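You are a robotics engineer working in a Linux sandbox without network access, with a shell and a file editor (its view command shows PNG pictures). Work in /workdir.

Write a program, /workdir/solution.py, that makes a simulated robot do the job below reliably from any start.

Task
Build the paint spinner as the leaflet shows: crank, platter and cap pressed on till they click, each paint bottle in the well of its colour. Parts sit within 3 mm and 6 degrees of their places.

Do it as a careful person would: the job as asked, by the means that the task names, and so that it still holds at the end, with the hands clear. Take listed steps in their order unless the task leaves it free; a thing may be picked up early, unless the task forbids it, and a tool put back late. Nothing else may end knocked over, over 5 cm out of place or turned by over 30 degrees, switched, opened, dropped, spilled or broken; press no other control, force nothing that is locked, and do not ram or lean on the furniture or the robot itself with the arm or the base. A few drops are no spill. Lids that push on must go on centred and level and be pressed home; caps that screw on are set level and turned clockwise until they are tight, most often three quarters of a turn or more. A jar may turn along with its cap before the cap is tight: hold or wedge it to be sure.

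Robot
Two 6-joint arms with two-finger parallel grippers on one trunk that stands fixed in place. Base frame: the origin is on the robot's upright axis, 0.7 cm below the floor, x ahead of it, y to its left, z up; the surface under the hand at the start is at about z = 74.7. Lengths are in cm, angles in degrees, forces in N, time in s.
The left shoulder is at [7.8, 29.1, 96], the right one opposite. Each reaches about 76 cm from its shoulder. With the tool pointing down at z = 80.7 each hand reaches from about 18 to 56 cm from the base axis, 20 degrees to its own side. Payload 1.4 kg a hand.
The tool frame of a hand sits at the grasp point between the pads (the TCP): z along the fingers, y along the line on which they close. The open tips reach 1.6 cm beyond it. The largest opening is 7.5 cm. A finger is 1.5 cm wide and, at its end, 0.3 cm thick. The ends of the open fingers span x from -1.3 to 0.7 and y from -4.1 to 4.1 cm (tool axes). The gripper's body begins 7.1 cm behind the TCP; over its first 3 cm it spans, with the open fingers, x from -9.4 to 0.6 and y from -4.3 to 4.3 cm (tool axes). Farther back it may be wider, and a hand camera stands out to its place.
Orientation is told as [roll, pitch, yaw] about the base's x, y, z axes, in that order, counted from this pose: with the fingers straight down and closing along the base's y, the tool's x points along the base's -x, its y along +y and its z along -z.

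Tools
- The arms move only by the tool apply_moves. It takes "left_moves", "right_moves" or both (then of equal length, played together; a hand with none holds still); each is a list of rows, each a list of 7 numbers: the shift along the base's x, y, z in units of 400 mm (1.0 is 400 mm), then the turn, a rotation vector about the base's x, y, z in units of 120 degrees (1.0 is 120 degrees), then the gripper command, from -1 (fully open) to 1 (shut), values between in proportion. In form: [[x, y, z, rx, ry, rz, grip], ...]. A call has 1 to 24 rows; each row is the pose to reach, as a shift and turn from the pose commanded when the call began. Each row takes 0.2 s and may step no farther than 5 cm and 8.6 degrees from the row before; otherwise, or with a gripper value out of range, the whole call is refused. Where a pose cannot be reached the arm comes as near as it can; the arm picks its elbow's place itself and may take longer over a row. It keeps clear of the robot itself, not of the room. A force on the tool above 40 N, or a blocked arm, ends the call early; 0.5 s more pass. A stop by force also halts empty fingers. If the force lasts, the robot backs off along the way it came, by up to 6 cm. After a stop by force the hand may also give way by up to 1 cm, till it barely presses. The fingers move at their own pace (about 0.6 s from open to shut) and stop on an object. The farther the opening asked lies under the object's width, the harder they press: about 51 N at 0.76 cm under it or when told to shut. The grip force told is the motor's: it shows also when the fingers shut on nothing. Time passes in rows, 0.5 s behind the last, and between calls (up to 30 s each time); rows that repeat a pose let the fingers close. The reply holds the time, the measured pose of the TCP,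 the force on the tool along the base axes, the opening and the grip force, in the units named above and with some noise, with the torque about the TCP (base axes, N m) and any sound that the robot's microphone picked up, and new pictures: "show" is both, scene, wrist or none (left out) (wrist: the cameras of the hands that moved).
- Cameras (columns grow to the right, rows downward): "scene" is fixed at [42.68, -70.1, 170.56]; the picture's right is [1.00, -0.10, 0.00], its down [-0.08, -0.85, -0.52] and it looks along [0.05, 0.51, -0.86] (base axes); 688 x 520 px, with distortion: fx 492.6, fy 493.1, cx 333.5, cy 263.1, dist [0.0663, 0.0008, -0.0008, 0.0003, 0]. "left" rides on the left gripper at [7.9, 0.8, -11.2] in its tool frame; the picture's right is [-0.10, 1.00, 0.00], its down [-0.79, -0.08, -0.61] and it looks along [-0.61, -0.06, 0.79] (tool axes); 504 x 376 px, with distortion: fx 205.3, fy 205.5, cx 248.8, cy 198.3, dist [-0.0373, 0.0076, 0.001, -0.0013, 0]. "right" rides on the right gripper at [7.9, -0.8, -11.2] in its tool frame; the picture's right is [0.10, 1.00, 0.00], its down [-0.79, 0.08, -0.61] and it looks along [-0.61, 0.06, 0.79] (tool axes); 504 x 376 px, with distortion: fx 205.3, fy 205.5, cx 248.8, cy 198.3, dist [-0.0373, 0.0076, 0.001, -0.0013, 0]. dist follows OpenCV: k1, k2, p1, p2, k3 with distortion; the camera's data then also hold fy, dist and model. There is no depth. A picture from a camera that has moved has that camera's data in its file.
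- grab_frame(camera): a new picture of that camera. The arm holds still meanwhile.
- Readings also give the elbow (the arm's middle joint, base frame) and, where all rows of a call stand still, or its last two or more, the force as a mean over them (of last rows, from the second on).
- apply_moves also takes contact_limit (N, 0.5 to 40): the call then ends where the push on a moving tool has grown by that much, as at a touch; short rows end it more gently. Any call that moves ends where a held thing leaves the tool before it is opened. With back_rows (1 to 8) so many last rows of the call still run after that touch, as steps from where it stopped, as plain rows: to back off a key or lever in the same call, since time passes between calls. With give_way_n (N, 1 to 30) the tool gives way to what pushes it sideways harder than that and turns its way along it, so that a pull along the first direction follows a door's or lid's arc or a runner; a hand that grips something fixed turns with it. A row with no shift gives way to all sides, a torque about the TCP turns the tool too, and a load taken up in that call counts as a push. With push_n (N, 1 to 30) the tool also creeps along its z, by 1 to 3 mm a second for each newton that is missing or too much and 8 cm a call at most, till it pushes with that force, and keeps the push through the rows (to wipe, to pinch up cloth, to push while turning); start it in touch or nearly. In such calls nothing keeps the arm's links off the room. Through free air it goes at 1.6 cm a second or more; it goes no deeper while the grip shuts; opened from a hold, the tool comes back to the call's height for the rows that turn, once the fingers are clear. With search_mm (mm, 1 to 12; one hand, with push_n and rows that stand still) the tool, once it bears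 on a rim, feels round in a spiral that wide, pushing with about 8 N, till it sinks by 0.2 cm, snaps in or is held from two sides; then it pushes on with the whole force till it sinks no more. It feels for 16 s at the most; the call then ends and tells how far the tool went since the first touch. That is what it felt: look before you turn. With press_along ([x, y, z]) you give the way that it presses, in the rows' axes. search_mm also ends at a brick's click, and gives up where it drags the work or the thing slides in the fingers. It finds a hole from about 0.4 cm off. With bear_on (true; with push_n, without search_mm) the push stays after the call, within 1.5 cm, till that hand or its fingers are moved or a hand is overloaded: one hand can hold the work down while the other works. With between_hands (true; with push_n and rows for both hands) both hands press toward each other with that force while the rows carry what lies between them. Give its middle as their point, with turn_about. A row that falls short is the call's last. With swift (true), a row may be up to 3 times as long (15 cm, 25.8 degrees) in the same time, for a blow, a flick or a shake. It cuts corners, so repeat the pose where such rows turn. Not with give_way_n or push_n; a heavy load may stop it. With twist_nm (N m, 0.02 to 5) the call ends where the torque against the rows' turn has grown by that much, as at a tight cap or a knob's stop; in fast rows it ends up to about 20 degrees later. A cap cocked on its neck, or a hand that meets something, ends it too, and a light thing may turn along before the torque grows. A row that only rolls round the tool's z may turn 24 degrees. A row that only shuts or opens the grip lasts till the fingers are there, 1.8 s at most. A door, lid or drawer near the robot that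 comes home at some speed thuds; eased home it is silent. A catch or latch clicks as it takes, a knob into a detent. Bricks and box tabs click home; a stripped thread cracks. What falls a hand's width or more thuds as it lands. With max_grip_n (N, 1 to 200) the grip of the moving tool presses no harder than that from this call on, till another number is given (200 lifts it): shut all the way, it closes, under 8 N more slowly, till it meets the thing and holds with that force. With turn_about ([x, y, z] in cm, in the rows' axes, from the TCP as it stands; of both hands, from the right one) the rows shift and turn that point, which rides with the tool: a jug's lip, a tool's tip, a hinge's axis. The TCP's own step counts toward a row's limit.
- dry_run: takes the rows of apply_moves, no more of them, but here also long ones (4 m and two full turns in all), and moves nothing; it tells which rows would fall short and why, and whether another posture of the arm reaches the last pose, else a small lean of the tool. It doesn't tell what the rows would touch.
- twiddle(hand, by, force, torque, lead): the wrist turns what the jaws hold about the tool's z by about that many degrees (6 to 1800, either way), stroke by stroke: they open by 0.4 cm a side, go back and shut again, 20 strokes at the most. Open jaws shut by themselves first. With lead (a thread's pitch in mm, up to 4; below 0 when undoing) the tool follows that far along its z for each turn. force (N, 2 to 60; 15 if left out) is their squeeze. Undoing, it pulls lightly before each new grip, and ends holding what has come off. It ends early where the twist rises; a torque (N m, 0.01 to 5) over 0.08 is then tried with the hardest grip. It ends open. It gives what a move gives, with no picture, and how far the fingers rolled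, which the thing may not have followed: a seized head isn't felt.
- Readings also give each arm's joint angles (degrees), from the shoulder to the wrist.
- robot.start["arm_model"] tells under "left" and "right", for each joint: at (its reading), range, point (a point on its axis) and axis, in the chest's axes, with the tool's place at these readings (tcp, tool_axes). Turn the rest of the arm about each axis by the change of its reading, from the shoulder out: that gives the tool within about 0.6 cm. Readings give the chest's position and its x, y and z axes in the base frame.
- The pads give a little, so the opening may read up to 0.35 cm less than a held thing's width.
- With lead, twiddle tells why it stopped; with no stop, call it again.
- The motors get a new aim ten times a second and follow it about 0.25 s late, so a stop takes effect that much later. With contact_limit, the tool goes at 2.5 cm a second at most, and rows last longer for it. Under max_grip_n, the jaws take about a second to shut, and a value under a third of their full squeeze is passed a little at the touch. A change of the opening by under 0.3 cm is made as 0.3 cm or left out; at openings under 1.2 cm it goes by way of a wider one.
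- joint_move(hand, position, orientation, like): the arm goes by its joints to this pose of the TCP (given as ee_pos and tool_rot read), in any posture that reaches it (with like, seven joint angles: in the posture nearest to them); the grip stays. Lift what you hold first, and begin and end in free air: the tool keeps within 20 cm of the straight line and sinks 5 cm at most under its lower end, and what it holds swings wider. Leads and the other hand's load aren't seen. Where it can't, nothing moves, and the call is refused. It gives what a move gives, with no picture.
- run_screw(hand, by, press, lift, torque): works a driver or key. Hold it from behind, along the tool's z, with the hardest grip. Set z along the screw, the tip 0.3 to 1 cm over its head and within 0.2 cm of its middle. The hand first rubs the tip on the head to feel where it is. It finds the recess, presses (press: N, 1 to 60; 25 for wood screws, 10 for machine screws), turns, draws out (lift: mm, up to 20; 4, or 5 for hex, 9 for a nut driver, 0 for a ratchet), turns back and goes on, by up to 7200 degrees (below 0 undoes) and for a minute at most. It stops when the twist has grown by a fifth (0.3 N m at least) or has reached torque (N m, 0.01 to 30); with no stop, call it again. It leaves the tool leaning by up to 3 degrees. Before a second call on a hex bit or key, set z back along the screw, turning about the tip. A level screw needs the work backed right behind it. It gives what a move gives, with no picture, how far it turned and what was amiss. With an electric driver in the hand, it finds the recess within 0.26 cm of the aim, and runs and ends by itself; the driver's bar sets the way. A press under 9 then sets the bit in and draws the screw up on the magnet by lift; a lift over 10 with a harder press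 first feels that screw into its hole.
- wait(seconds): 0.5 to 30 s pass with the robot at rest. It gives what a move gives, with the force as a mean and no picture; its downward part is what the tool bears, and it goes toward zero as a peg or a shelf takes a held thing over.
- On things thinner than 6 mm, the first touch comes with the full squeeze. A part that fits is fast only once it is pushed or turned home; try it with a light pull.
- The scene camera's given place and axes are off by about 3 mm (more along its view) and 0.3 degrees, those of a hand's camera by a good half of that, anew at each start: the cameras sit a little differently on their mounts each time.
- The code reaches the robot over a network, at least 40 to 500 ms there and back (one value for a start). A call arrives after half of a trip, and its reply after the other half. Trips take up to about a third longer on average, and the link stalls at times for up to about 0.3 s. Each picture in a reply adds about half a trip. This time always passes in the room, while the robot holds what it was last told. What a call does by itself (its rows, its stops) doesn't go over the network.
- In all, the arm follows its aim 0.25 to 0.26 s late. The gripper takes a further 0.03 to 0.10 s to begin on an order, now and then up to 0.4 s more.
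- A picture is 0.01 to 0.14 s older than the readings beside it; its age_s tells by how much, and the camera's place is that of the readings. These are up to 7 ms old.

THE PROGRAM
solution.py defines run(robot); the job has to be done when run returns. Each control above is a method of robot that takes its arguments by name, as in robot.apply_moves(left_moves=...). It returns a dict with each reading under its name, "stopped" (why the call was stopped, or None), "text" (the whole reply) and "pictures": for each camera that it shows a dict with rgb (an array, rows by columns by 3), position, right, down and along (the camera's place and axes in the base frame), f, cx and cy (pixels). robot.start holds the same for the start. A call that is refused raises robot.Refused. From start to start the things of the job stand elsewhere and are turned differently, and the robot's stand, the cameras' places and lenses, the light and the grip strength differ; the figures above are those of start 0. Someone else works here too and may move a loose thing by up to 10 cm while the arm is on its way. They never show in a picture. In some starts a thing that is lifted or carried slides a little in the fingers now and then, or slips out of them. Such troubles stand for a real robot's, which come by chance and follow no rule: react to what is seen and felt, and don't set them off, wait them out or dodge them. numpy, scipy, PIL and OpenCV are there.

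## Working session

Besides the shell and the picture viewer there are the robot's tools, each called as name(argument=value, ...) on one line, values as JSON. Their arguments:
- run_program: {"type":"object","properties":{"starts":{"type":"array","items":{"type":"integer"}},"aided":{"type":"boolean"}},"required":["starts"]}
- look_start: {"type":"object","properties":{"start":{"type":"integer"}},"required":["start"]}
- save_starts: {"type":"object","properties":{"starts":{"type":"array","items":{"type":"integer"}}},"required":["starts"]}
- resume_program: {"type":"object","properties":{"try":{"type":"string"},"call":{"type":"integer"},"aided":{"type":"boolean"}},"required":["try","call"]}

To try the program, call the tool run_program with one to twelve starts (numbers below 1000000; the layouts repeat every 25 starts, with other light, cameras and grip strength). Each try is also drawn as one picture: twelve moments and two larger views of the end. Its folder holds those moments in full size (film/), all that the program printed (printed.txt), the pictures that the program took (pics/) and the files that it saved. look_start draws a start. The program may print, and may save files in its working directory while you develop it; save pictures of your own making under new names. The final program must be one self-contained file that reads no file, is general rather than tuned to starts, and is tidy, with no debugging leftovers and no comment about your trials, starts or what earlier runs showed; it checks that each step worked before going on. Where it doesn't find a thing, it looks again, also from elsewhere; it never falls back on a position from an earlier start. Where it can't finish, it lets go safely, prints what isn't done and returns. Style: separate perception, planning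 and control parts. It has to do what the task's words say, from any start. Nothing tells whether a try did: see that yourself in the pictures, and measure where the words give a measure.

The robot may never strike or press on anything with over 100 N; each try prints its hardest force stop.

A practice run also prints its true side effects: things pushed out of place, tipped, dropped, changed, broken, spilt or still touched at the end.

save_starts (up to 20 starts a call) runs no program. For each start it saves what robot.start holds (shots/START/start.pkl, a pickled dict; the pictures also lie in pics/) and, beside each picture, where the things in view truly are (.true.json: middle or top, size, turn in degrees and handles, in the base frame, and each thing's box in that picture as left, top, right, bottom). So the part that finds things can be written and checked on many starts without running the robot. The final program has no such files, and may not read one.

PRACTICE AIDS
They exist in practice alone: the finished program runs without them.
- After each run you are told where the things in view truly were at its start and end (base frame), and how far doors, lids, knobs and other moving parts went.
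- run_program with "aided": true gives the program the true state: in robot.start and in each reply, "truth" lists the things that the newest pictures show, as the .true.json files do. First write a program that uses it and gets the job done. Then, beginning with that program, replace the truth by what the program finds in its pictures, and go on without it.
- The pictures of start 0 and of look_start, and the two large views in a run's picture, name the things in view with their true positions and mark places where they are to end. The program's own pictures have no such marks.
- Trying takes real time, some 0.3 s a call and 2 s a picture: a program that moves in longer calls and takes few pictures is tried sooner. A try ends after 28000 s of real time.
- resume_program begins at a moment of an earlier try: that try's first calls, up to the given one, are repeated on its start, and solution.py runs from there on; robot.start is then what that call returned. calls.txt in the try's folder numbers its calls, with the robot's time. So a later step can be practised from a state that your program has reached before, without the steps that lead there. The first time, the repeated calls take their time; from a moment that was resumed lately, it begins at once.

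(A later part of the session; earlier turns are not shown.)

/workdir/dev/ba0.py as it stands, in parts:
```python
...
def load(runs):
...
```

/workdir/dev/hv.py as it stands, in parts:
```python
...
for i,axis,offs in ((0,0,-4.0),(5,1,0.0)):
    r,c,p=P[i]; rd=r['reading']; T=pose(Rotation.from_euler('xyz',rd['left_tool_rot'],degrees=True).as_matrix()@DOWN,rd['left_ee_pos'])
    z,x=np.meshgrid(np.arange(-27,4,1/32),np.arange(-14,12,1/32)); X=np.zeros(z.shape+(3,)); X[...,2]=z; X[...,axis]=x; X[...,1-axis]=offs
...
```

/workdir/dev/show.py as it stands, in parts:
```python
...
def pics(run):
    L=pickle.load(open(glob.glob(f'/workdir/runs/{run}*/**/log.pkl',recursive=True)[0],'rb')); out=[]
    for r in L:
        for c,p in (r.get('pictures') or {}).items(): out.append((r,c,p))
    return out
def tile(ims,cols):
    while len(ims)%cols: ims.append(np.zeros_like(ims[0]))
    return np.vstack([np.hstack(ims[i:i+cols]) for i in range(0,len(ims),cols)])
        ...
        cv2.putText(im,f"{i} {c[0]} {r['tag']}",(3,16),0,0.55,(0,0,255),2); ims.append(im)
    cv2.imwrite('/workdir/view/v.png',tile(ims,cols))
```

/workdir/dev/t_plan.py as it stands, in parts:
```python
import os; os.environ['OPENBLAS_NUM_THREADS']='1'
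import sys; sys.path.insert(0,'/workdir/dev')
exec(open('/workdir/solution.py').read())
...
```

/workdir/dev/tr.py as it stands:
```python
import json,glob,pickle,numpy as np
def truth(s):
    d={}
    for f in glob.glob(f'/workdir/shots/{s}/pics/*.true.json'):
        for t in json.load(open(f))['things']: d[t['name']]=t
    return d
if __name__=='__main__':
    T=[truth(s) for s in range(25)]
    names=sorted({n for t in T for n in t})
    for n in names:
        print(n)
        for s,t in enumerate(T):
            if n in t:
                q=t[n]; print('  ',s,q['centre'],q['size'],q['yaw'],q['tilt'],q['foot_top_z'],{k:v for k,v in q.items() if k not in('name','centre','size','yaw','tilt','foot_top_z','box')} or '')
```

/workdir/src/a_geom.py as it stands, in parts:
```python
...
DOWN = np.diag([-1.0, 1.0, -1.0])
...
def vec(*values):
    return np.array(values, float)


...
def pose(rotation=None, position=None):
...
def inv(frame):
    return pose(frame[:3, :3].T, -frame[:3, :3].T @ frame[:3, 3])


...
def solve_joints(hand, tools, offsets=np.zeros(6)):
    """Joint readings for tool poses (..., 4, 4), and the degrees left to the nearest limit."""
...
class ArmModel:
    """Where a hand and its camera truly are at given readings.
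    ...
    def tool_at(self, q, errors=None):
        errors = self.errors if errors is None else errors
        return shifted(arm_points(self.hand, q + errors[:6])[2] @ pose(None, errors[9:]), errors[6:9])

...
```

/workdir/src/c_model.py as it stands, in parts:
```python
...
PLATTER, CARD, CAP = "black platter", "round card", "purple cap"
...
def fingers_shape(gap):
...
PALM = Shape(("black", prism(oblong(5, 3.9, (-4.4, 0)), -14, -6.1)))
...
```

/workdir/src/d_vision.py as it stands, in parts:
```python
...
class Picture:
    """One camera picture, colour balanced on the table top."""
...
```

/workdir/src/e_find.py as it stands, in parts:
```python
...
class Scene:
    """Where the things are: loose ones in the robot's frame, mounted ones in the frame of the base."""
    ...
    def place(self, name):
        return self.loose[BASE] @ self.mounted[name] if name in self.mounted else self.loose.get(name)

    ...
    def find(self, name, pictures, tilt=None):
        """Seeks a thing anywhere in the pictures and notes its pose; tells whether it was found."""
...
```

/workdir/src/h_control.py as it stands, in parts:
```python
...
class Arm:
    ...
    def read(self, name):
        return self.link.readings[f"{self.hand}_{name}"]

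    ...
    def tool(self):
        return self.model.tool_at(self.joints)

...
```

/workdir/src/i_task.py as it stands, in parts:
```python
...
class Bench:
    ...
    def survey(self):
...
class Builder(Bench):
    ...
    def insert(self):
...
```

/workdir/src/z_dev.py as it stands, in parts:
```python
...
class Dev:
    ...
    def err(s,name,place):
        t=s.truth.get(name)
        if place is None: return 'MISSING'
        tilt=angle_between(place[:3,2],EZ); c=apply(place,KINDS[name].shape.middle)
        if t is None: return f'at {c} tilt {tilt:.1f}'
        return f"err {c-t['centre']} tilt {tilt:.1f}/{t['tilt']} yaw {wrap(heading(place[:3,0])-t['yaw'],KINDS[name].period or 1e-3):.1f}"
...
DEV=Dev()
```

```bash
cd /workdir; cat > dev/lg.sh <<'E'
#!/bin/bash
# lg.sh RUN from to [grep -v pattern]
awk -v a=$2 -v b=$3 '{n=substr($1,2)+0; if(n>=a&&n<=b) print}' /workdir/runs/$1/log.txt | grep -vE "cand|${4:-zzzz}" | sed -E 's/ +/ /g; s/\[ /[/g; s/([^0-9])0\./\1./g; s/spinner //; s/ [0-9]+s\]/]/' | cut -c1-${5:-230}
E
chmod +x dev/lg.sh; dev/lg.sh 011_start3 44 135 'cmp|held change'
```

```text
[44] plan red gear left .00 slant 10.60 [-48.92 33.52 107.48 25.78 -2.69 -3.8 ] None
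[47] fit#13 track red gear .96 74 sd [.05 .09 .15 .43 .29 .35] err [-.2 -.83 .49] tilt .5/0 yaw -.4
[47] plan red gear left -1.00 slant 9.83 [-48.6 34.26 105.22 27.86 -.86 3.69] None
[50] . l 6 [.1 -.06 -4.3 ] {'contact_limit': 7} F [-1.2, 1.1, 1.8] gap 3.36 .00 
[52] . l 3 [. . .] {'max_grip_n': 200} F [-2.1, 1.6, 1.0] gap 1.48 51.80 
[54] fit#14 held red gear .99 82 sd [.06 .01 .09 .15 .55 .31] err [-.29 -.79 .68] tilt .8/0 yaw -.5
[56] fit#15 held red gear .98 83 sd [.05 .01 .08 .14 .49 .3 ] err [-.2 -.68 .42] tilt .3/1 yaw -.9
[56] fit#16 base base .87 428 sd [.03 .02 .02 .09 .13 .06] err [-.38 -.68 .62] tilt .1/0 yaw -.7
[58] fit#17 held red gear 1.00 83 sd [.05 .01 .08 .14 .49 .31] err [-.31 -.77 .36] tilt .2/1 yaw -1.3
[58] fit#18 base base .86 435 sd [.03 .02 .02 .09 .12 .06] err [-.47 -.77 .61] tilt .0/0 yaw -.8
[59] hover [-.04 .03 4.44]
[60] . l 23 [.01 -.02 -4.94] {'contact_limit': 5} F [1.6, -1.1, 2.5] gap 1.48 52.20 stopped in row 23 (left hand): the force on the tool changed by as muc 
[60] touch [-.02 .07 -.02]
[61] fit#19 held red gear .95 83 sd [.05 .01 .08 .14 .49 .31] err [-.26 -.67 .46] tilt .3/1 yaw -1.0
[61] fit#20 base base .84 405 sd [.02 .01 .01 .08 .1 .06] err [-.42 -.7 .65] tilt .2/0 yaw -.6
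[61] seen [.05 .03 -.04] TRUE red gear [-5.91 2.42 2.1 ] tilt 1 yaw 105 base [45.4, 9.3] -85.0
[64] fit#21 base base .87 412 sd [.03 .02 .02 .09 .12 .06] err [-.33 -.68 .71] tilt .1/0 yaw -.6
[64] fit#22 track red gear .97 79 sd [.08 .04 .13 .23 .41 .35] err [-.23 -.65 .44] tilt .1/0 yaw -.9
[64] MOUNTED [-5.95 2.56 1.99] TRUE red gear [-5.9 2.52 2.1 ] tilt 0 yaw 105 base [45.4, 9.3] -85.0
[64] plan yellow gear right .35 slant 16.53 [15.49 58.37 63.13 37.77 -3.62 -10.34] None
[67] fit#23 track yellow gear .93 101 sd [.04 .01 .06 .44 .4 .17] err [-.46 -1.06 .08] tilt 14.2/14 yaw 6.6
[67] plan yellow gear right -.63 slant 16.21 [16.06 59.27 60.97 40.24 -6.12 -11.09] None
[70] . r 6 [-.01 . -4.26] {'contact_limit': 7} F [.3, -.5, .9] gap 3.50 .10 
[72] . r 3 [. . .] {'max_grip_n': 200} F [4.5, .4, 4.0] gap 1.62 52.30 
[74] fit#24 held yellow gear .91 109 sd [.02 .01 .04 .3 .32 .14] err [-.51 -.87 .35] tilt 13.7/13 yaw 7.1
[76] fit#25 held yellow gear .85 116 sd [.02 .01 .04 .29 .34 .14] err [-.34 -.34 .62] tilt .9/1 yaw 9.0
[76] fit#26 base base .75 277 sd [.02 .02 .01 .11 .09 .07] err [-.43 -.42 .74] tilt .2/0 yaw -.3
[78] fit#27 held yellow gear .84 113 sd [.02 .01 .04 .31 .33 .15] err [-.45 -.3 .53] tilt .2/0 yaw -8.9
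[78] fit#28 base base .70 285 sd [.01 .01 .01 .11 .07 .07] err [-.56 -.31 .68] tilt .2/0 yaw -.2
[79] hover [.08 -.08 2.8 ]
[80] . r 17 [.03 .04 -3.29] {'contact_limit': 5} F [-.4, -.6, -1.1] gap 1.62 51.90 stopped in row 5 (right hand): the force on the tool changed by as muc 
[80] touch [.03 -.07 2.27]
[81] fit#29 held yellow gear .80 114 sd [.02 .01 .04 .34 .37 .16] err [-.53 -.31 .54] tilt .9/1 yaw 8.2
[81] fit#30 base base .72 318 sd [.01 .01 .01 .09 .07 .06] err [-.57 -.34 .68] tilt .2/0 yaw -.4
[81] seen [-.01 -.05 2.27] TRUE yellow gear [-1.39 2.43 4.3 ] tilt 1 yaw -142 base [45.4, 9.3] -85.0
[82] . r 2 [. . .] {'push_n': 8, 'search_mm': 4} F [-6.0, -5.5, 8.4] gap 1.60 51.60 {'the right tool went since the first touch': '[.01, -.01, -.03]'}
[82] searched [-.06 .06 -.34]
[83] fit#31 held yellow gear .69 68 sd [.03 .01 .04 .3 .55 .19] err [-.44 -.45 .2 ] tilt 2.1/1 yaw 8.6
[83] fit#32 base base .73 347 sd [.01 .01 .01 .08 .05 .06] err [-.57 -.43 .38] tilt .2/0 yaw -.4
[83] seen [.03 -.01 -.05] TRUE yellow gear [-1.39 2.43 2. ] tilt 1 yaw -138 base [45.4, 9.3] -85.0
[91] fit#33 base base .78 273 sd [.02 .02 .01 .07 .1 .08] err [-.5 -.52 .59] tilt .1/0 yaw -.4
[91] fit#34 track yellow gear .85 109 sd [.01 .04 .05 .37 .36 .21] err [-.42 -.4 .42] tilt .5/0 yaw -9.0
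[91] MOUNTED [-1.54 2.51 2.06] TRUE yellow gear [-1.39 2.43 2.1 ] tilt 0 yaw -136 base [45.4, 9.3] -85.0
[91] plan blue gear right .08 slant 17.37 [2.92 41.83 93.01 23.04 .85 6.07] None
[94] fit#35 track blue gear .90 149 sd [.03 .01 .05 .22 .3 .13] err [-.66 -1.14 .09] tilt .7/0 yaw -.8
[94] plan blue gear right -.92 slant 17.65 [2.83 40.71 94.67 22.23 .33 5.31] None
[97] . r 6 [.08 -.04 -4.19] {'contact_limit': 7} F [-.9, .2, .7] gap 3.60 .10 
[99] . r 3 [. . .] {'max_grip_n': 200} F [.9, .7, 1.6] gap 1.70 51.60 
[101] fit#36 held blue gear .90 161 sd [.02 .01 .03 .17 .32 .1 ] err [-.6 -1.22 .24] tilt 1.2/0 yaw -.5
[103] fit#37 held blue gear .92 156 sd [.02 .01 .03 .15 .31 .1 ] err [-.3 -.8 .45] tilt .4/1 yaw -.4
[103] fit#38 base base .82 330 sd [.02 .02 .02 .08 .11 .05] err [-.4 -.87 .57] tilt .1/0 yaw -.6
[105] fit#39 held blue gear .93 161 sd [.02 .01 .03 .16 .33 .1 ] err [-.28 -.7 .54] tilt .3/1 yaw -.6
[105] fit#40 base base .86 362 sd [.02 .01 .02 .07 .1 .05] err [-.36 -.8 .69] tilt .0/0 yaw -.6
[108] hover [-.02 -.01 4.42]
[109] . r 23 [-. -.01 -4.9 ] {'contact_limit': 5} F [-4.5, -3.4, -.6] gap 1.70 51.90 stopped in row 5 (right hand): the force on the tool changed by as muc 
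[109] touch [-.07 .06 4.02]
[110] fit#41 held blue gear .94 161 sd [.02 .01 .03 .16 .31 .11] err [-.37 -.72 .35] tilt .2/1 yaw -.6
[110] fit#42 base base .83 347 sd [.02 .01 .02 .07 .1 .05] err [-.48 -.83 .51] tilt .2/0 yaw -.6
[110] seen [-.09 .18 4.19] TRUE blue gear [5.54 2.53 6.2 ] tilt 1 yaw 35 base [45.4, 9.3] -85.0
[111] . r 2 [. . .] {'push_n': 8, 'search_mm': 4} F [3.6, 4.3, 3.7] gap 1.70 52.00 stopped in row 2 (right hand): it sank and bears again, or is held fro {'the right tool went since the first touch': '[.03, .01, -1.42]'}
[111] searched [-.08 .06 -.06]
[112] fit#43 held blue gear .85 158 sd [.02 .01 .03 .16 .36 .12] err [-.37 -.75 .32] tilt .6/0 yaw -.6
[112] fit#44 base base .79 466 sd [.01 .01 .01 .08 .07 .04] err [-.45 -.79 .49] tilt .4/0 yaw -.6
[112] seen [-.05 .03 -.02] TRUE blue gear [5.53 2.43 2. ] tilt 0 yaw 35 base [45.4, 9.3] -85.0
[115] fit#45 base base .85 388 sd [.02 .01 .02 .07 .1 .05] err [-.43 -.72 .63] tilt .0/0 yaw -.3
[115] fit#46 track blue gear .87 151 sd [.03 .02 .05 .26 .28 .15] err [-.33 -.64 .37] tilt .3/0 yaw -.5
[115] MOUNTED [5.43 2.57 2. ] TRUE blue gear [5.53 2.43 2.1 ] tilt 0 yaw 35 base [45.4, 9.3] -85.0
[115] plan gear bridge right 1.54 slant 29.70 [7.97 31.53 114.87 27.65 30.28 91.15] None
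[118] fit#47 track gear bridge .99 166 sd [.01 .02 .02 .11 .68 .05] err [-.53 -.61 .25] tilt .2/0 yaw -.2
[118] plan gear bridge right .44 slant 35.01 [6.06 33.38 113.18 28.05 35.61 92.57] None
[121] . r 6 [.06 .01 -4.25] {'contact_limit': 7} F [-1.3, -.5, 1.3] gap 6.76 .10 
[123] . r 3 [. . .] {'max_grip_n': 200} F [-1.9, -1.2, .5] gap 4.92 51.90 
[125] fit#48 held gear bridge .96 194 sd [.01 .01 .02 .36 .07 .25] err [-.57 -.67 .39] tilt .4/0 yaw -.4
[127] fit#49 held gear bridge .95 190 sd [.01 .01 .02 .37 .08 .26] err [-.19 -.29 .67] tilt .3/1 yaw -.1
[127] fit#50 base base .86 152 sd [.04 .02 .02 .09 .16 .08] err [-.13 -.3 .7 ] tilt .2/0 yaw -.3
[129] fit#51 held gear bridge .94 193 sd [.01 .01 .02 .36 .08 .25] err [-.22 -.23 .63] tilt .1/1 yaw -.1
[129] fit#52 base base .86 198 sd [.03 .02 .02 .09 .13 .08] err [-.08 -.23 .69] tilt .2/0 yaw -.1
[130] hover [.02 .03 4.22]
[131] . r 22 [-.03 .02 -4.68] {'contact_limit': 5} F [-4.5, -3.2, -1.7] gap 4.92 52.20 stopped in row 8 (right hand): the force on the tool changed by as muc 
[131] touch [.19 -.05 2.63]
[132] fit#53 held gear bridge .93 195 sd [.01 .01 .02 .44 .08 .31] err [-.22 -.37 .52] tilt .8/1 yaw -.3
[132] fit#54 base base .82 242 sd [.03 .02 .01 .09 .13 .09] err [-.15 -.43 .64] tilt .1/0 yaw -.3
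[132] seen [-.06 .05 2.67] TRUE gear bridge [.83 2.64 7.5 ] tilt 1 yaw 0 base [45.4, 9.3] -85.0
[133] . r 2 [. . .] {'push_n': 8, 'search_mm': 4} F [1.4, 2.8, 8.0] gap 4.92 51.60 {'the right tool went since the first touch': '[.07, -.06, -.36]'}
[133] searched [-.26 .56 2. ]
[134] fit#55 held gear bridge .91 181 sd [.01 .01 .02 .4 .08 .27] err [.12 -.33 .56] tilt 5.5/6 yaw .2
[134] fit#56 base base .77 222 sd [.03 .02 .01 .08 .12 .08] err [.17 -.4 .6 ] tilt .4/0 yaw -.3
[134] seen [-.23 .27 2.03] TRUE gear bridge [.75 2.85 5.8 ] tilt 6 yaw 0 base [45.4, 9.3] -85.0
[135] . r 2 [. . .] {'push_n': 8, 'search_mm': 4} F [-5.6, -6.9, 8.5] gap 4.92 51.90 {'right hand out of reach, approached as far as the arm can': 'row 2 (row 2: the arm is stretched; short by .0 cm and .0 degrees)', 'the right to
[135] searched [-.6 .03 1.92]
```

```bash
cd /workdir && dev/lg.sh 011_start3 136 235 'cmp|held change|base base|held [a-z]|contact_limit.: 7' 190; grep -E "^(82|111)[ :.]" runs/011_start3/calls.txt | cut -c1-400
```

```text
[136] fit#58 base base .74 224 sd [.03 .02 .01 .09 .12 .08] err [-.08 -.04 .55] tilt .4/0 yaw .2
[136] seen [-.21 .24 1.97] TRUE gear bridge [.75 2.85 5.7 ] tilt 6 yaw 0 base [45.4, 9.3] -85.0
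[140] hover [-.02 .08 4.19]
[141] . r 22 [-.03 -. -4.67] {'contact_limit': 5} F [4.6, 3.2, -.4] gap 4.92 51.50 stopped in row 2 (right hand): the force on the tool changed by as muc 
[141] touch [.15 -.08 3.8 ]
[142] fit#60 base base .80 233 sd [.03 .02 .01 .1 .13 .08] err [-.01 -.15 .82] tilt .2/0 yaw .1
[142] seen [.04 -.17 3.55] TRUE gear bridge [.92 2.43 8.3 ] tilt 1 yaw 0 base [45.4, 9.3] -85.0
[143] . r 2 [. . .] {'push_n': 8, 'search_mm': 4} F [-2.2, -2.5, 9.9] gap 4.92 52.00 {'the right tool went since the first touch': '[-.03, .01, -.06]'}
[143] searched [.33 -.22 -.38]
[144] fit#62 base base .78 219 sd [.03 .02 .01 .09 .13 .08] err [-.14 -.54 .43] tilt .3/0 yaw -.8
[144] seen [-.05 -.02 .07] TRUE gear bridge [.82 2.44 5. ] tilt 0 yaw 0 base [45.4, 9.3] -85.0
[149] fit#63 base base .83 246 sd [.03 .02 .02 .09 .13 .09] err [-.02 -.12 .8 ] tilt .3/0 yaw .1
[149] fit#64 track gear bridge .99 154 sd [.01 .02 .02 .1 .61 .05] err [-.08 -.07 .75] tilt .8/0 yaw .0
[149] MOUNTED [.76 2.5 5.11] TRUE gear bridge [.82 2.54 5. ] tilt 0 yaw 0 base [45.4, 9.3] -85.0
[149] plan orange crank right 6.15 slant 22.61 [57.69 26.64 136.63 20.62 -20.37 40.57] None
[151] . r 15 [-24.21 -26.98 -4.4 ] {} F [-.1, -1.4, .3] gap 7.50 .10 {'right hand out of reach, approached as far as the arm can': "row 14 (row 14: the arm would meet the robot's body; short
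[152] fit#65 track orange crank .98 92 sd [.02 .02 .13 1.16 2.92 .42] err [-.57 -.57 .02] tilt 93.0/90 yaw -.4
[152] TROUBLE no grip on the orange crank is in reach
[152] plan splash guard left .24 slant 16.29 [48.26 33.94 103.61 24.13 -5.7 -3.91] None
[157] fit#66 track splash guard .80 171 sd [.02 .01 .03 .22 .31 1.28] err [-.45 -.64 .24] tilt 1.9/0 yaw .0
[157] plan splash guard left -.77 slant 18.66 [48.31 32.56 107.07 19.78 -6.38 -4.36] None
[162] . l 3 [. . .] {'max_grip_n': 200} F [-.1, -.9, .8] gap .30 51.60 
[166] fit#69 base base .89 141 sd [.05 .03 .03 .13 .14 .08] err [-.43 -.64 .44] tilt .2/0 yaw -.7
[168] fit#71 base base .95 151 sd [.04 .03 .03 .13 .15 .09] err [-.42 -.69 .45] tilt .3/0 yaw -.6
[169] hover [-.05 -.04 3.64]
[170] . l 20 [.03 -.01 -4.11] {'contact_limit': 5} F [-1.0, .9, 3.0] gap .28 51.90 stopped in row 20 (left hand): the force on the tool changed by as muc 
[170] touch [.07 .03 .01]
[171] fit#73 base base .93 106 sd [.04 .02 .03 .17 .18 .1 ] err [-.48 -.7 .49] tilt .1/0 yaw -.8
[171] seen [.08 .01 .04] TRUE splash guard [-5.9 2.52 5.6 ] tilt 0 yaw 43 base [45.4, 9.3] -85.0
[174] fit#74 base base .90 142 sd [.05 .03 .03 .12 .15 .08] err [-.4 -.67 .51] tilt .3/0 yaw -.7
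[174] fit#75 track splash guard .92 169 sd [.01 .02 .03 .29 .17 .83] err [-.31 -.68 .32] tilt .7/0 yaw -.0
[174] MOUNTED [-5.94 2.52 5.54] TRUE splash guard [-5.9 2.52 5.6 ] tilt 0 yaw 43 base [45.4, 9.3] -85.0
[174] plan black platter left .00 slant 8.93 [8.16 32.36 108.55 27.33 -.25 -1.58] None
[177] fit#76 track black platter .97 124 sd [.02 .01 .04 .33 .34 1.67] err [-.37 -.56 .17] tilt 2.1/0 yaw .0
[177] plan black platter left -.99 slant 8.03 [8.25 32.91 106.51 29.74 .08 1.85] None
[182] . l 3 [. . .] {'max_grip_n': 200} F [-.1, -.8, .3] gap 1.04 52.10 
[186] TROUBLE the black platter is not seen in the hand
[188] plan purple cap left 6.40 slant 1.16 [6.05 74.33 33.95 70.04 -.57 -99.12] None
[191] fit#79 track purple cap 1.00 150 sd [.01 .07 .14 1.34 .41 2.68] err [.82 -.15 1.13] tilt 2.4/0 yaw .0
[191] plan purple cap left 5.73 slant 2.36 [5.46 75.57 30.72 70.4 1.72 -99.15] None
[195] TROUBLE the hand met something on its way to the purple cap
[195] plan blue paint bottle right .42 slant 23.75 [1.62 68.89 40.3 42.33 -.15 4.17] None
[199] fit#80 track blue paint bottle .33 91 sd [.18 .03 .25 1.46 1.48 3.53] err [-.15 -.68 -1.34] tilt 25.4/0 yaw .0
[199] plan blue paint bottle right -.51 slant 29.25 [2.02 65.18 47.4 33.46 2.09 8.04] None
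[204] . r 3 [. . .] {'max_grip_n': 20} F [-4.9, -.3, -.3] gap 2.72 20.20 
[208] fit#83 base base .90 310 sd [.03 .03 .03 .14 .15 .07] err [-.3 -.68 .46] tilt .3/0 yaw -.7
[210] fit#85 base base .92 311 sd [.03 .02 .03 .13 .14 .07] err [-.27 -.69 .47] tilt .2/0 yaw -.6
[211] hover [-.08 .01 2.07]
[212] . r 14 [-.01 -.03 -2.55] {'contact_limit': 5} F [.1, -.4, 1.8] gap 2.72 20.20 stopped in row 14 (right hand): the force on the tool changed by as mu 
[212] touch [-.19 .09 .06]
[213] fit#87 base base .88 285 sd [.02 .02 .03 .14 .14 .07] err [-.33 -.64 .49] tilt .3/0 yaw -.6
[213] seen [-.03 .03 .02] TRUE blue paint bottle [10.9 -6.17 2. ] tilt 0 yaw -109 base [45.4, 9.3] -85.0
[216] fit#88 base base .91 282 sd [.03 .03 .03 .14 .15 .07] err [-.26 -.7 .6 ] tilt .2/0 yaw -.7
[216] fit#89 track blue paint bottle .97 106 sd [.04 .04 .06 .35 .36 2.79] err [-.29 -.47 .37] tilt 1.4/0 yaw .0
[216] MOUNTED [10.9 -6.14 1.88] TRUE blue paint bottle [11. -6.18 2. ] tilt 0 yaw -109 base [45.4, 9.3] -85.0
[216] plan yellow paint bottle right .02 slant 8.55 [-14.9 30.31 108.76 27.74 -.75 -1.4 ] None
[219] fit#90 track yellow paint bottle .93 100 sd [.07 .02 .13 .25 .36 3.2 ] err [-.91 -1.19 .02] tilt 1.4/0 yaw .0
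[219] plan yellow paint bottle right -.98 slant 9.14 [-14.3 30.92 108.63 26.67 -.76 2.47] None
[224] . r 3 [. . .] {'max_grip_n': 20} F [-2.0, .2, .6] gap 2.88 19.10 
[228] fit#93 base base .87 281 sd [.03 .02 .03 .13 .16 .07] err [-.52 -.73 .5 ] tilt .1/0 yaw -.5
[230] fit#95 base base .87 278 sd [.02 .02 .03 .12 .16 .06] err [-.55 -.62 .56] tilt .1/0 yaw -.4
[231] hover [.07 .08 2.08]
[232] . r 14 [-.05 .03 -2.55] {'contact_limit': 5} F [-3.1, -2.1, .5] gap 2.86 18.20 stopped in row 14 (right hand): the force on the tool changed by as mu 
[232] touch [-.02 -.02 -.1 ]
[233] TROUBLE the yellow paint bottle is not seen in the hand
[235] plan red paint bottle left .29 slant .37 [-58.65 33.03 104.59 39.47 -.96 4. ] None
82 161.4 s apply_moves
111 203.1 s apply_moves
```

View /workdir/runs/011_start3/film.png

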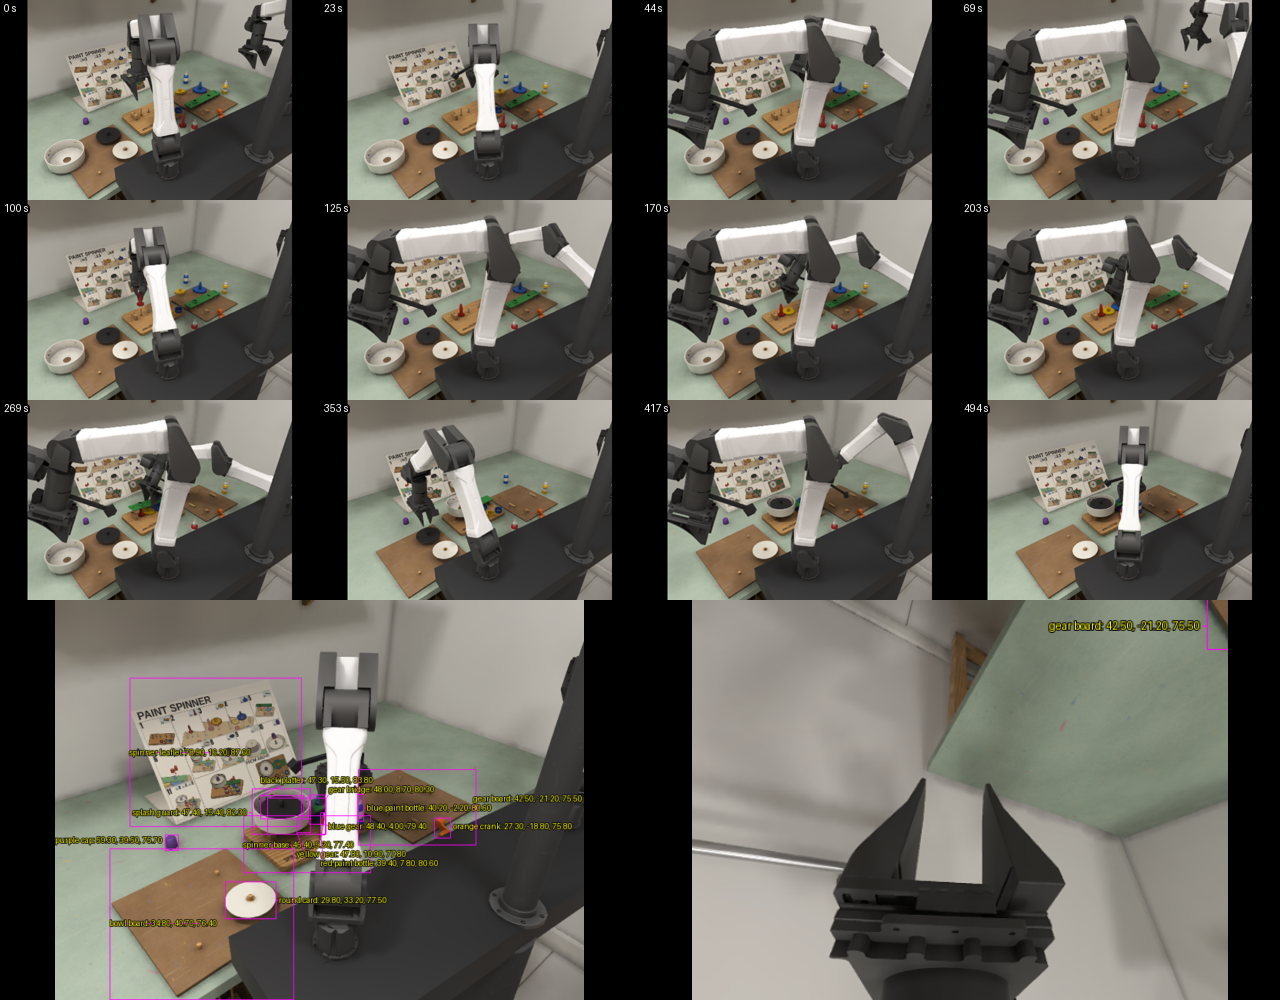

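```bash
cd /workdir && cat > dev/fs.py <<'E'
# fs.py RUN n1,n2,.. cols scale [crop x,y,w,h]
import sys,cv2; sys.path.insert(0,'/workdir/dev')
from show import tile
sc=float(sys.argv[4]); c=eval(sys.argv[5]) if len(sys.argv)>5 else (0,0,1008,752); ims=[]
for n in sys.argv[2].split(','):
    run=sys.argv[1]
    if ':' in n: s,n=n.split(':'); run=run+'_start'+s
    im=cv2.resize(cv2.imread(f'/workdir/runs/{run}/fit{int(n):03d}.jpg')[c[1]:c[1]+c[3],c[0]:c[0]+c[2]],None,fx=sc,fy=sc,interpolation=cv2.INTER_AREA)
    cv2.putText(im,run[9:]+':'+n,(3,15),0,.5,(0,0,255),2); ims.append(im)
cv2.imwrite('/workdir/view/v.png',tile(ims,int(sys.argv[3])))
E
python3 dev/fs.py 011_start3 77,78,79,80,96,55 3 0.5; grep -E "fit#(77|78|96) " runs/011_start3/log.txt; grep -E "cmp|errors" runs/011_start3/log.txt
```

```text
[184 361s] fit#77 held black platter 1.00 132 sd [0.01 0.01 0.03 0.24 0.21 0.99] err [-0.45 -0.44  0.24] tilt 1.3/0 yaw -0.0
[186 365s] fit#78 held black platter 0.58 130 sd [0.01 0.02 0.04 0.32 0.33 1.21] err [-0.15 -0.54  0.23] tilt 0.6/1 yaw -0.0
[233 452s] fit#96 held yellow paint bottle 0.51 111 sd [0.05 0.01 0.09 0.5  0.53 1.98] err [-0.54 -0.32  0.22] tilt 0.6/1 yaw 0.0
[15 23s] errors left [ 0.   -0.33  0.75  2.41  0.6  -2.27  0.97 -0.92  0.38  0.03 -0.02  0.09] err [-0.25 -0.64  0.69] tilt 0.0/0 yaw -0.4
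[36 58s] errors right [ 0.01  0.63 -0.92  5.03 -0.61 -4.09  0.73 -0.86  0.42  0.13  0.1   0.02] err [-0.25 -0.64  0.69] tilt 0.0/0 yaw -0.4
[44 72s] cmp red gear err [-0.62 -0.64  0.15] tilt 1.1/0 yaw 0.2
[44 72s] cmp yellow gear err [-0.37 -0.8  -0.06] tilt 13.5/14 yaw 8.4
[44 72s] cmp blue gear err [-0.28 -0.96 -0.07] tilt 0.7/0 yaw -0.7
[44 72s] cmp gear bridge err [-1.12 -1.3   0.26] tilt 5.2/0 yaw -0.6
[44 72s] cmp orange crank err [-0.81 -0.74  0.46] tilt 89.7/90 yaw -1.2
[44 72s] cmp splash guard err [-0.42 -0.41  0.49] tilt 1.5/0 yaw -0.0
[44 72s] cmp black platter err [-0.55 -0.48 -0.22] tilt 1.5/0 yaw 0.0
[44 72s] cmp round card err [-0.72 -0.32  0.34] tilt 1.2/0 yaw -0.0
[44 72s] cmp purple cap err [-0.13 -0.41  0.6 ] tilt 1.2/0 yaw -0.0
[44 72s] cmp blue paint bottle err [-0.4  -1.36 -0.15] tilt 1.5/0 yaw -0.0
[44 72s] cmp yellow paint bottle err [-1.27 -1.16  0.35] tilt 1.6/0 yaw 0.0
[44 72s] cmp red paint bottle err [-0.25 -0.69  0.46] tilt 0.4/0 yaw 0.0
[44 72s] cmp gear board err [-1.23 -1.5   0.17] tilt 1.0/0 yaw -0.5
[44 72s] cmp bowl board err [-0.71 -0.25  0.25] tilt 0.7/0 yaw -0.7
```

View /workdir/view/v.png

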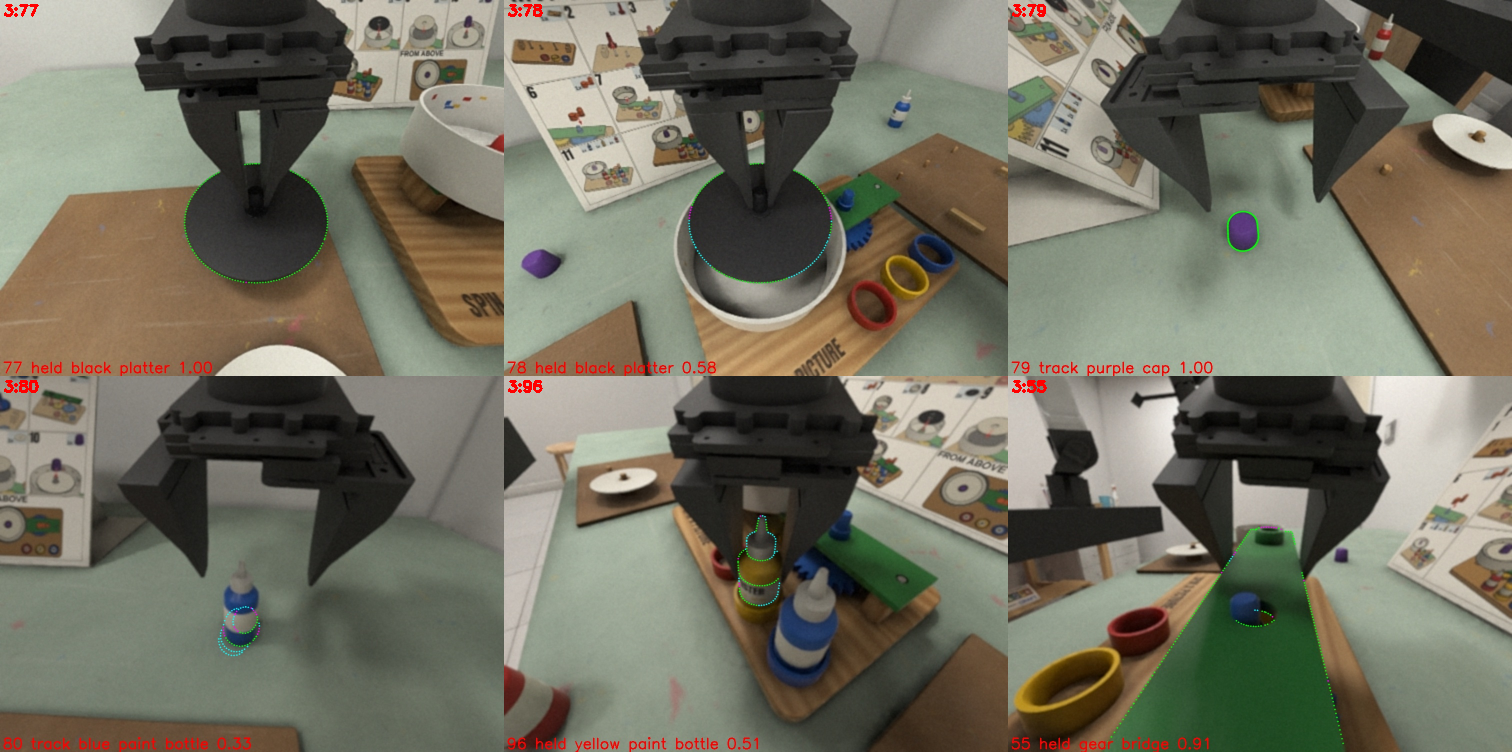

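```bash
cd /workdir && cat > dev/lib.py <<'E'
import os; os.environ['OPENBLAS_NUM_THREADS']='1'
import sys,json,glob; sys.path.insert(0,'/workdir/dev')
exec(''.join(open(f).read() for f in sorted(glob.glob('/workdir/src/*.py'))))
from tr import truth
from show import tile
DEV.quiet=True
def raw(run,n,c='*'):
    f=glob.glob(f'/workdir/runs/{run}/pics/{n:03d}_{c}.png')[0]; d=json.load(open(f[:-3]+'json')); d=d.get('camera',d) if isinstance(d.get('camera'),dict) else d; d['rgb']=cv2.imread(f)[:,:,::-1]; return d
E
cat > /tmp/t.py <<'E'
exec(open('/workdir/dev/lib.py').read())
run='011_start3'; st=pickle.load(open('shots/3/start.pkl','rb'))
print({k:v for k,v in raw(run,191).items() if k!='rgb'})
R0=pose(Rotation.from_euler('xyz',st['left_tool_rot'],degrees=True).as_matrix()@DOWN,st['left_ee_pos']); tm=inv(R0)@Picture(st['pictures']['left'],[]).told
m=ArmModel('left',tm); m.errors=vec(0,-.33,.75,2.41,.6,-2.27,.97,-.92,.38,.03,-.02,.09)
for f in sorted(glob.glob(f'runs/{run}/pics/*left.png')):
    n=int(os.path.basename(f)[:3])
    if n<24 or n==191:
        P=Picture(raw(run,n,'left'),[]); print(n,solve_joints('left',P.told@inv(tm))[0])
table,loose,_,tints,T=pickle.load(open(f'runs/{run}/survey.pkl','rb')); DEV.truth=T
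P=Picture(raw(run,191),tints['left']); tool=m.tool_at(solve_joints('left',P.told@inv(tm))[0]); P.camera=tool@tm; P.hand=[(fingers_shape(7.5),tool),(PALM,tool)]
sc=Scene(); sc.table=table; sc.loose=loose
for n in (CAP,CARD,'bowl board'): sc.find(n,[P],tilt=4); print(n,DEV.err(n,sc.place(n)), sc.place(n)[:3,2] if n in sc.loose else '')
E
python3 /tmp/t.py
```

```text
Traceback (most recent call last):
  File "/tmp/t.py", line 3, in <module>
    print({k:v for k,v in raw(run,191).items() if k!='rgb'})
                          ~~~^^^^^^^^^
  File "<string>", line 8, in raw
IndexError: list index out of range
```

```bash
cd /workdir && ls runs/011_start3/pics | grep png | tr '\n' ' '; sed -n 186,193p runs/011_start3/calls.txt
```

```text
000_left.png 000_right.png 000_scene.png 004_left.png 006_left.png 009_left.png 011_left.png 014_left.png 016_left.png 019_left.png 021_left.png 024_left.png 026_left.png 029_left.png 033_right.png 035_right.png 038_right.png 040_right.png 043_right.png 045_right.png 048_right.png 050_right.png 053_right.png 055_right.png 059_left.png 068_left.png 071_left.png 073_left.png 077_left.png 080_left.png 084_right.png 093_right.png 095_right.png 097_right.png 101_right.png 104_right.png 113_right.png 116_right.png 124_right.png 127_right.png 129_right.png 134_right.png 137_right.png 140_right.png 143_right.png 151_right.png 154_right.png 156_right.png 159_right.png 162_right.png 165_right.png 171_right.png 174_right.png 179_right.png 182_right.png 188_left.png 195_left.png 198_left.png 200_left.png 203_left.png 206_left.png 209_left.png 217_left.png 219_left.png 225_left.png 233_right.png 241_right.png 243_right.png 245_right.png 249_right.png 252_right.png 255_right.png 262_right.png 265_right.png 267_right.png 270_right.png 276_left.png 284_left.png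 286_left.png 288_left.png 291_left.png 295_left.png 186 365.5 s grab_frame
187 367.2 s apply_moves
188 369.3 s apply_moves
189 371.2 s apply_moves
190 374.9 s apply_moves
191 375.1 s grab_frame
192 376.9 s apply_moves
193 378.6 s apply_moves
```

```bash
cd /workdir && python3 - <<'E'
s=open('dev/lib.py').read()
s=s.replace("f=glob.glob(f'/workdir/runs/{run}/pics/{n:03d}_{c}.png')[0];","k=[int(l.split()[0]) for l in open(f'/workdir/runs/{run}/calls.txt') if 'grab_frame' in l]; f=sorted(glob.glob(f'/workdir/runs/{run}/pics/*.png'),key=lambda f:int(os.path.basename(f).split('_')[0]))[k.index(n)-len(k)];")
open('dev/lib.py','w').write(s)
s=open('/tmp/t.py').read()
s=s.replace("""for f in sorted(glob.glob(f'runs/{run}/pics/*left.png')):
    n=int(os.path.basename(f)[:3])""","for n in (5,7,9,11,13,15,191):")
open('/tmp/t.py','w').write(s)
E
python3 /tmp/t.py
```

```text
{'position': [59.58, 47.65, 93.2], 'right': [0.9889, -0.1489, 0.0036], 'down': [-0.1195, -0.7785, 0.6161], 'along': [-0.0891, -0.6096, -0.7876], 'f': 205.3, 'cx': 248.8, 'cy': 198.3, 'fy': 205.5, 'dist': [-0.0373, 0.0076, 0.001, -0.0013, 0], 'model': 'radial', 'age_s': 0.036}
5 [-30.35  32.89  66.27  70.76   0.18   0.99]
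7 [-30.24  21.66  94.99  49.59  15.52  54.71]
9 [-51.89  -2.61 135.85   7.41  27.24  35.03]
11 [-29.43  53.67  45.81  77.03  -0.23   0.7 ]
13 [-10.65   1.14 125.72  23.27 -22.73 -33.35]
15 [-30.27  35.29  73.12  59.54 -13.41 -52.14]
191 [  6.02  74.93  21.72  83.23  -0.37 -98.97]
purple cap err [ 0.69 -0.05  1.23] tilt 1.6/0 yaw 0.0 [-0.   -0.03  1.  ]
round card err [0.56 0.03 0.95] tilt 0.8/0 yaw -0.0 [-0.01 -0.01  1.  ]
bowl board MISSING 
```

```bash
cd /workdir && ls && wc -l src/*.py
```

```text
dev
exp
mk.sh
pics
runs
shots
solution.py
src
start0
view
  176 src/a_geom.py
   24 src/b0_colour.py
  150 src/b_shape.py
  145 src/c_model.py
  244 src/d_vision.py
  192 src/e_find.py
   94 src/f_plan.py
  176 src/g_grasp.py
  123 src/h_control.py
  284 src/i_task.py
   41 src/z_dev.py
 1649 total
```

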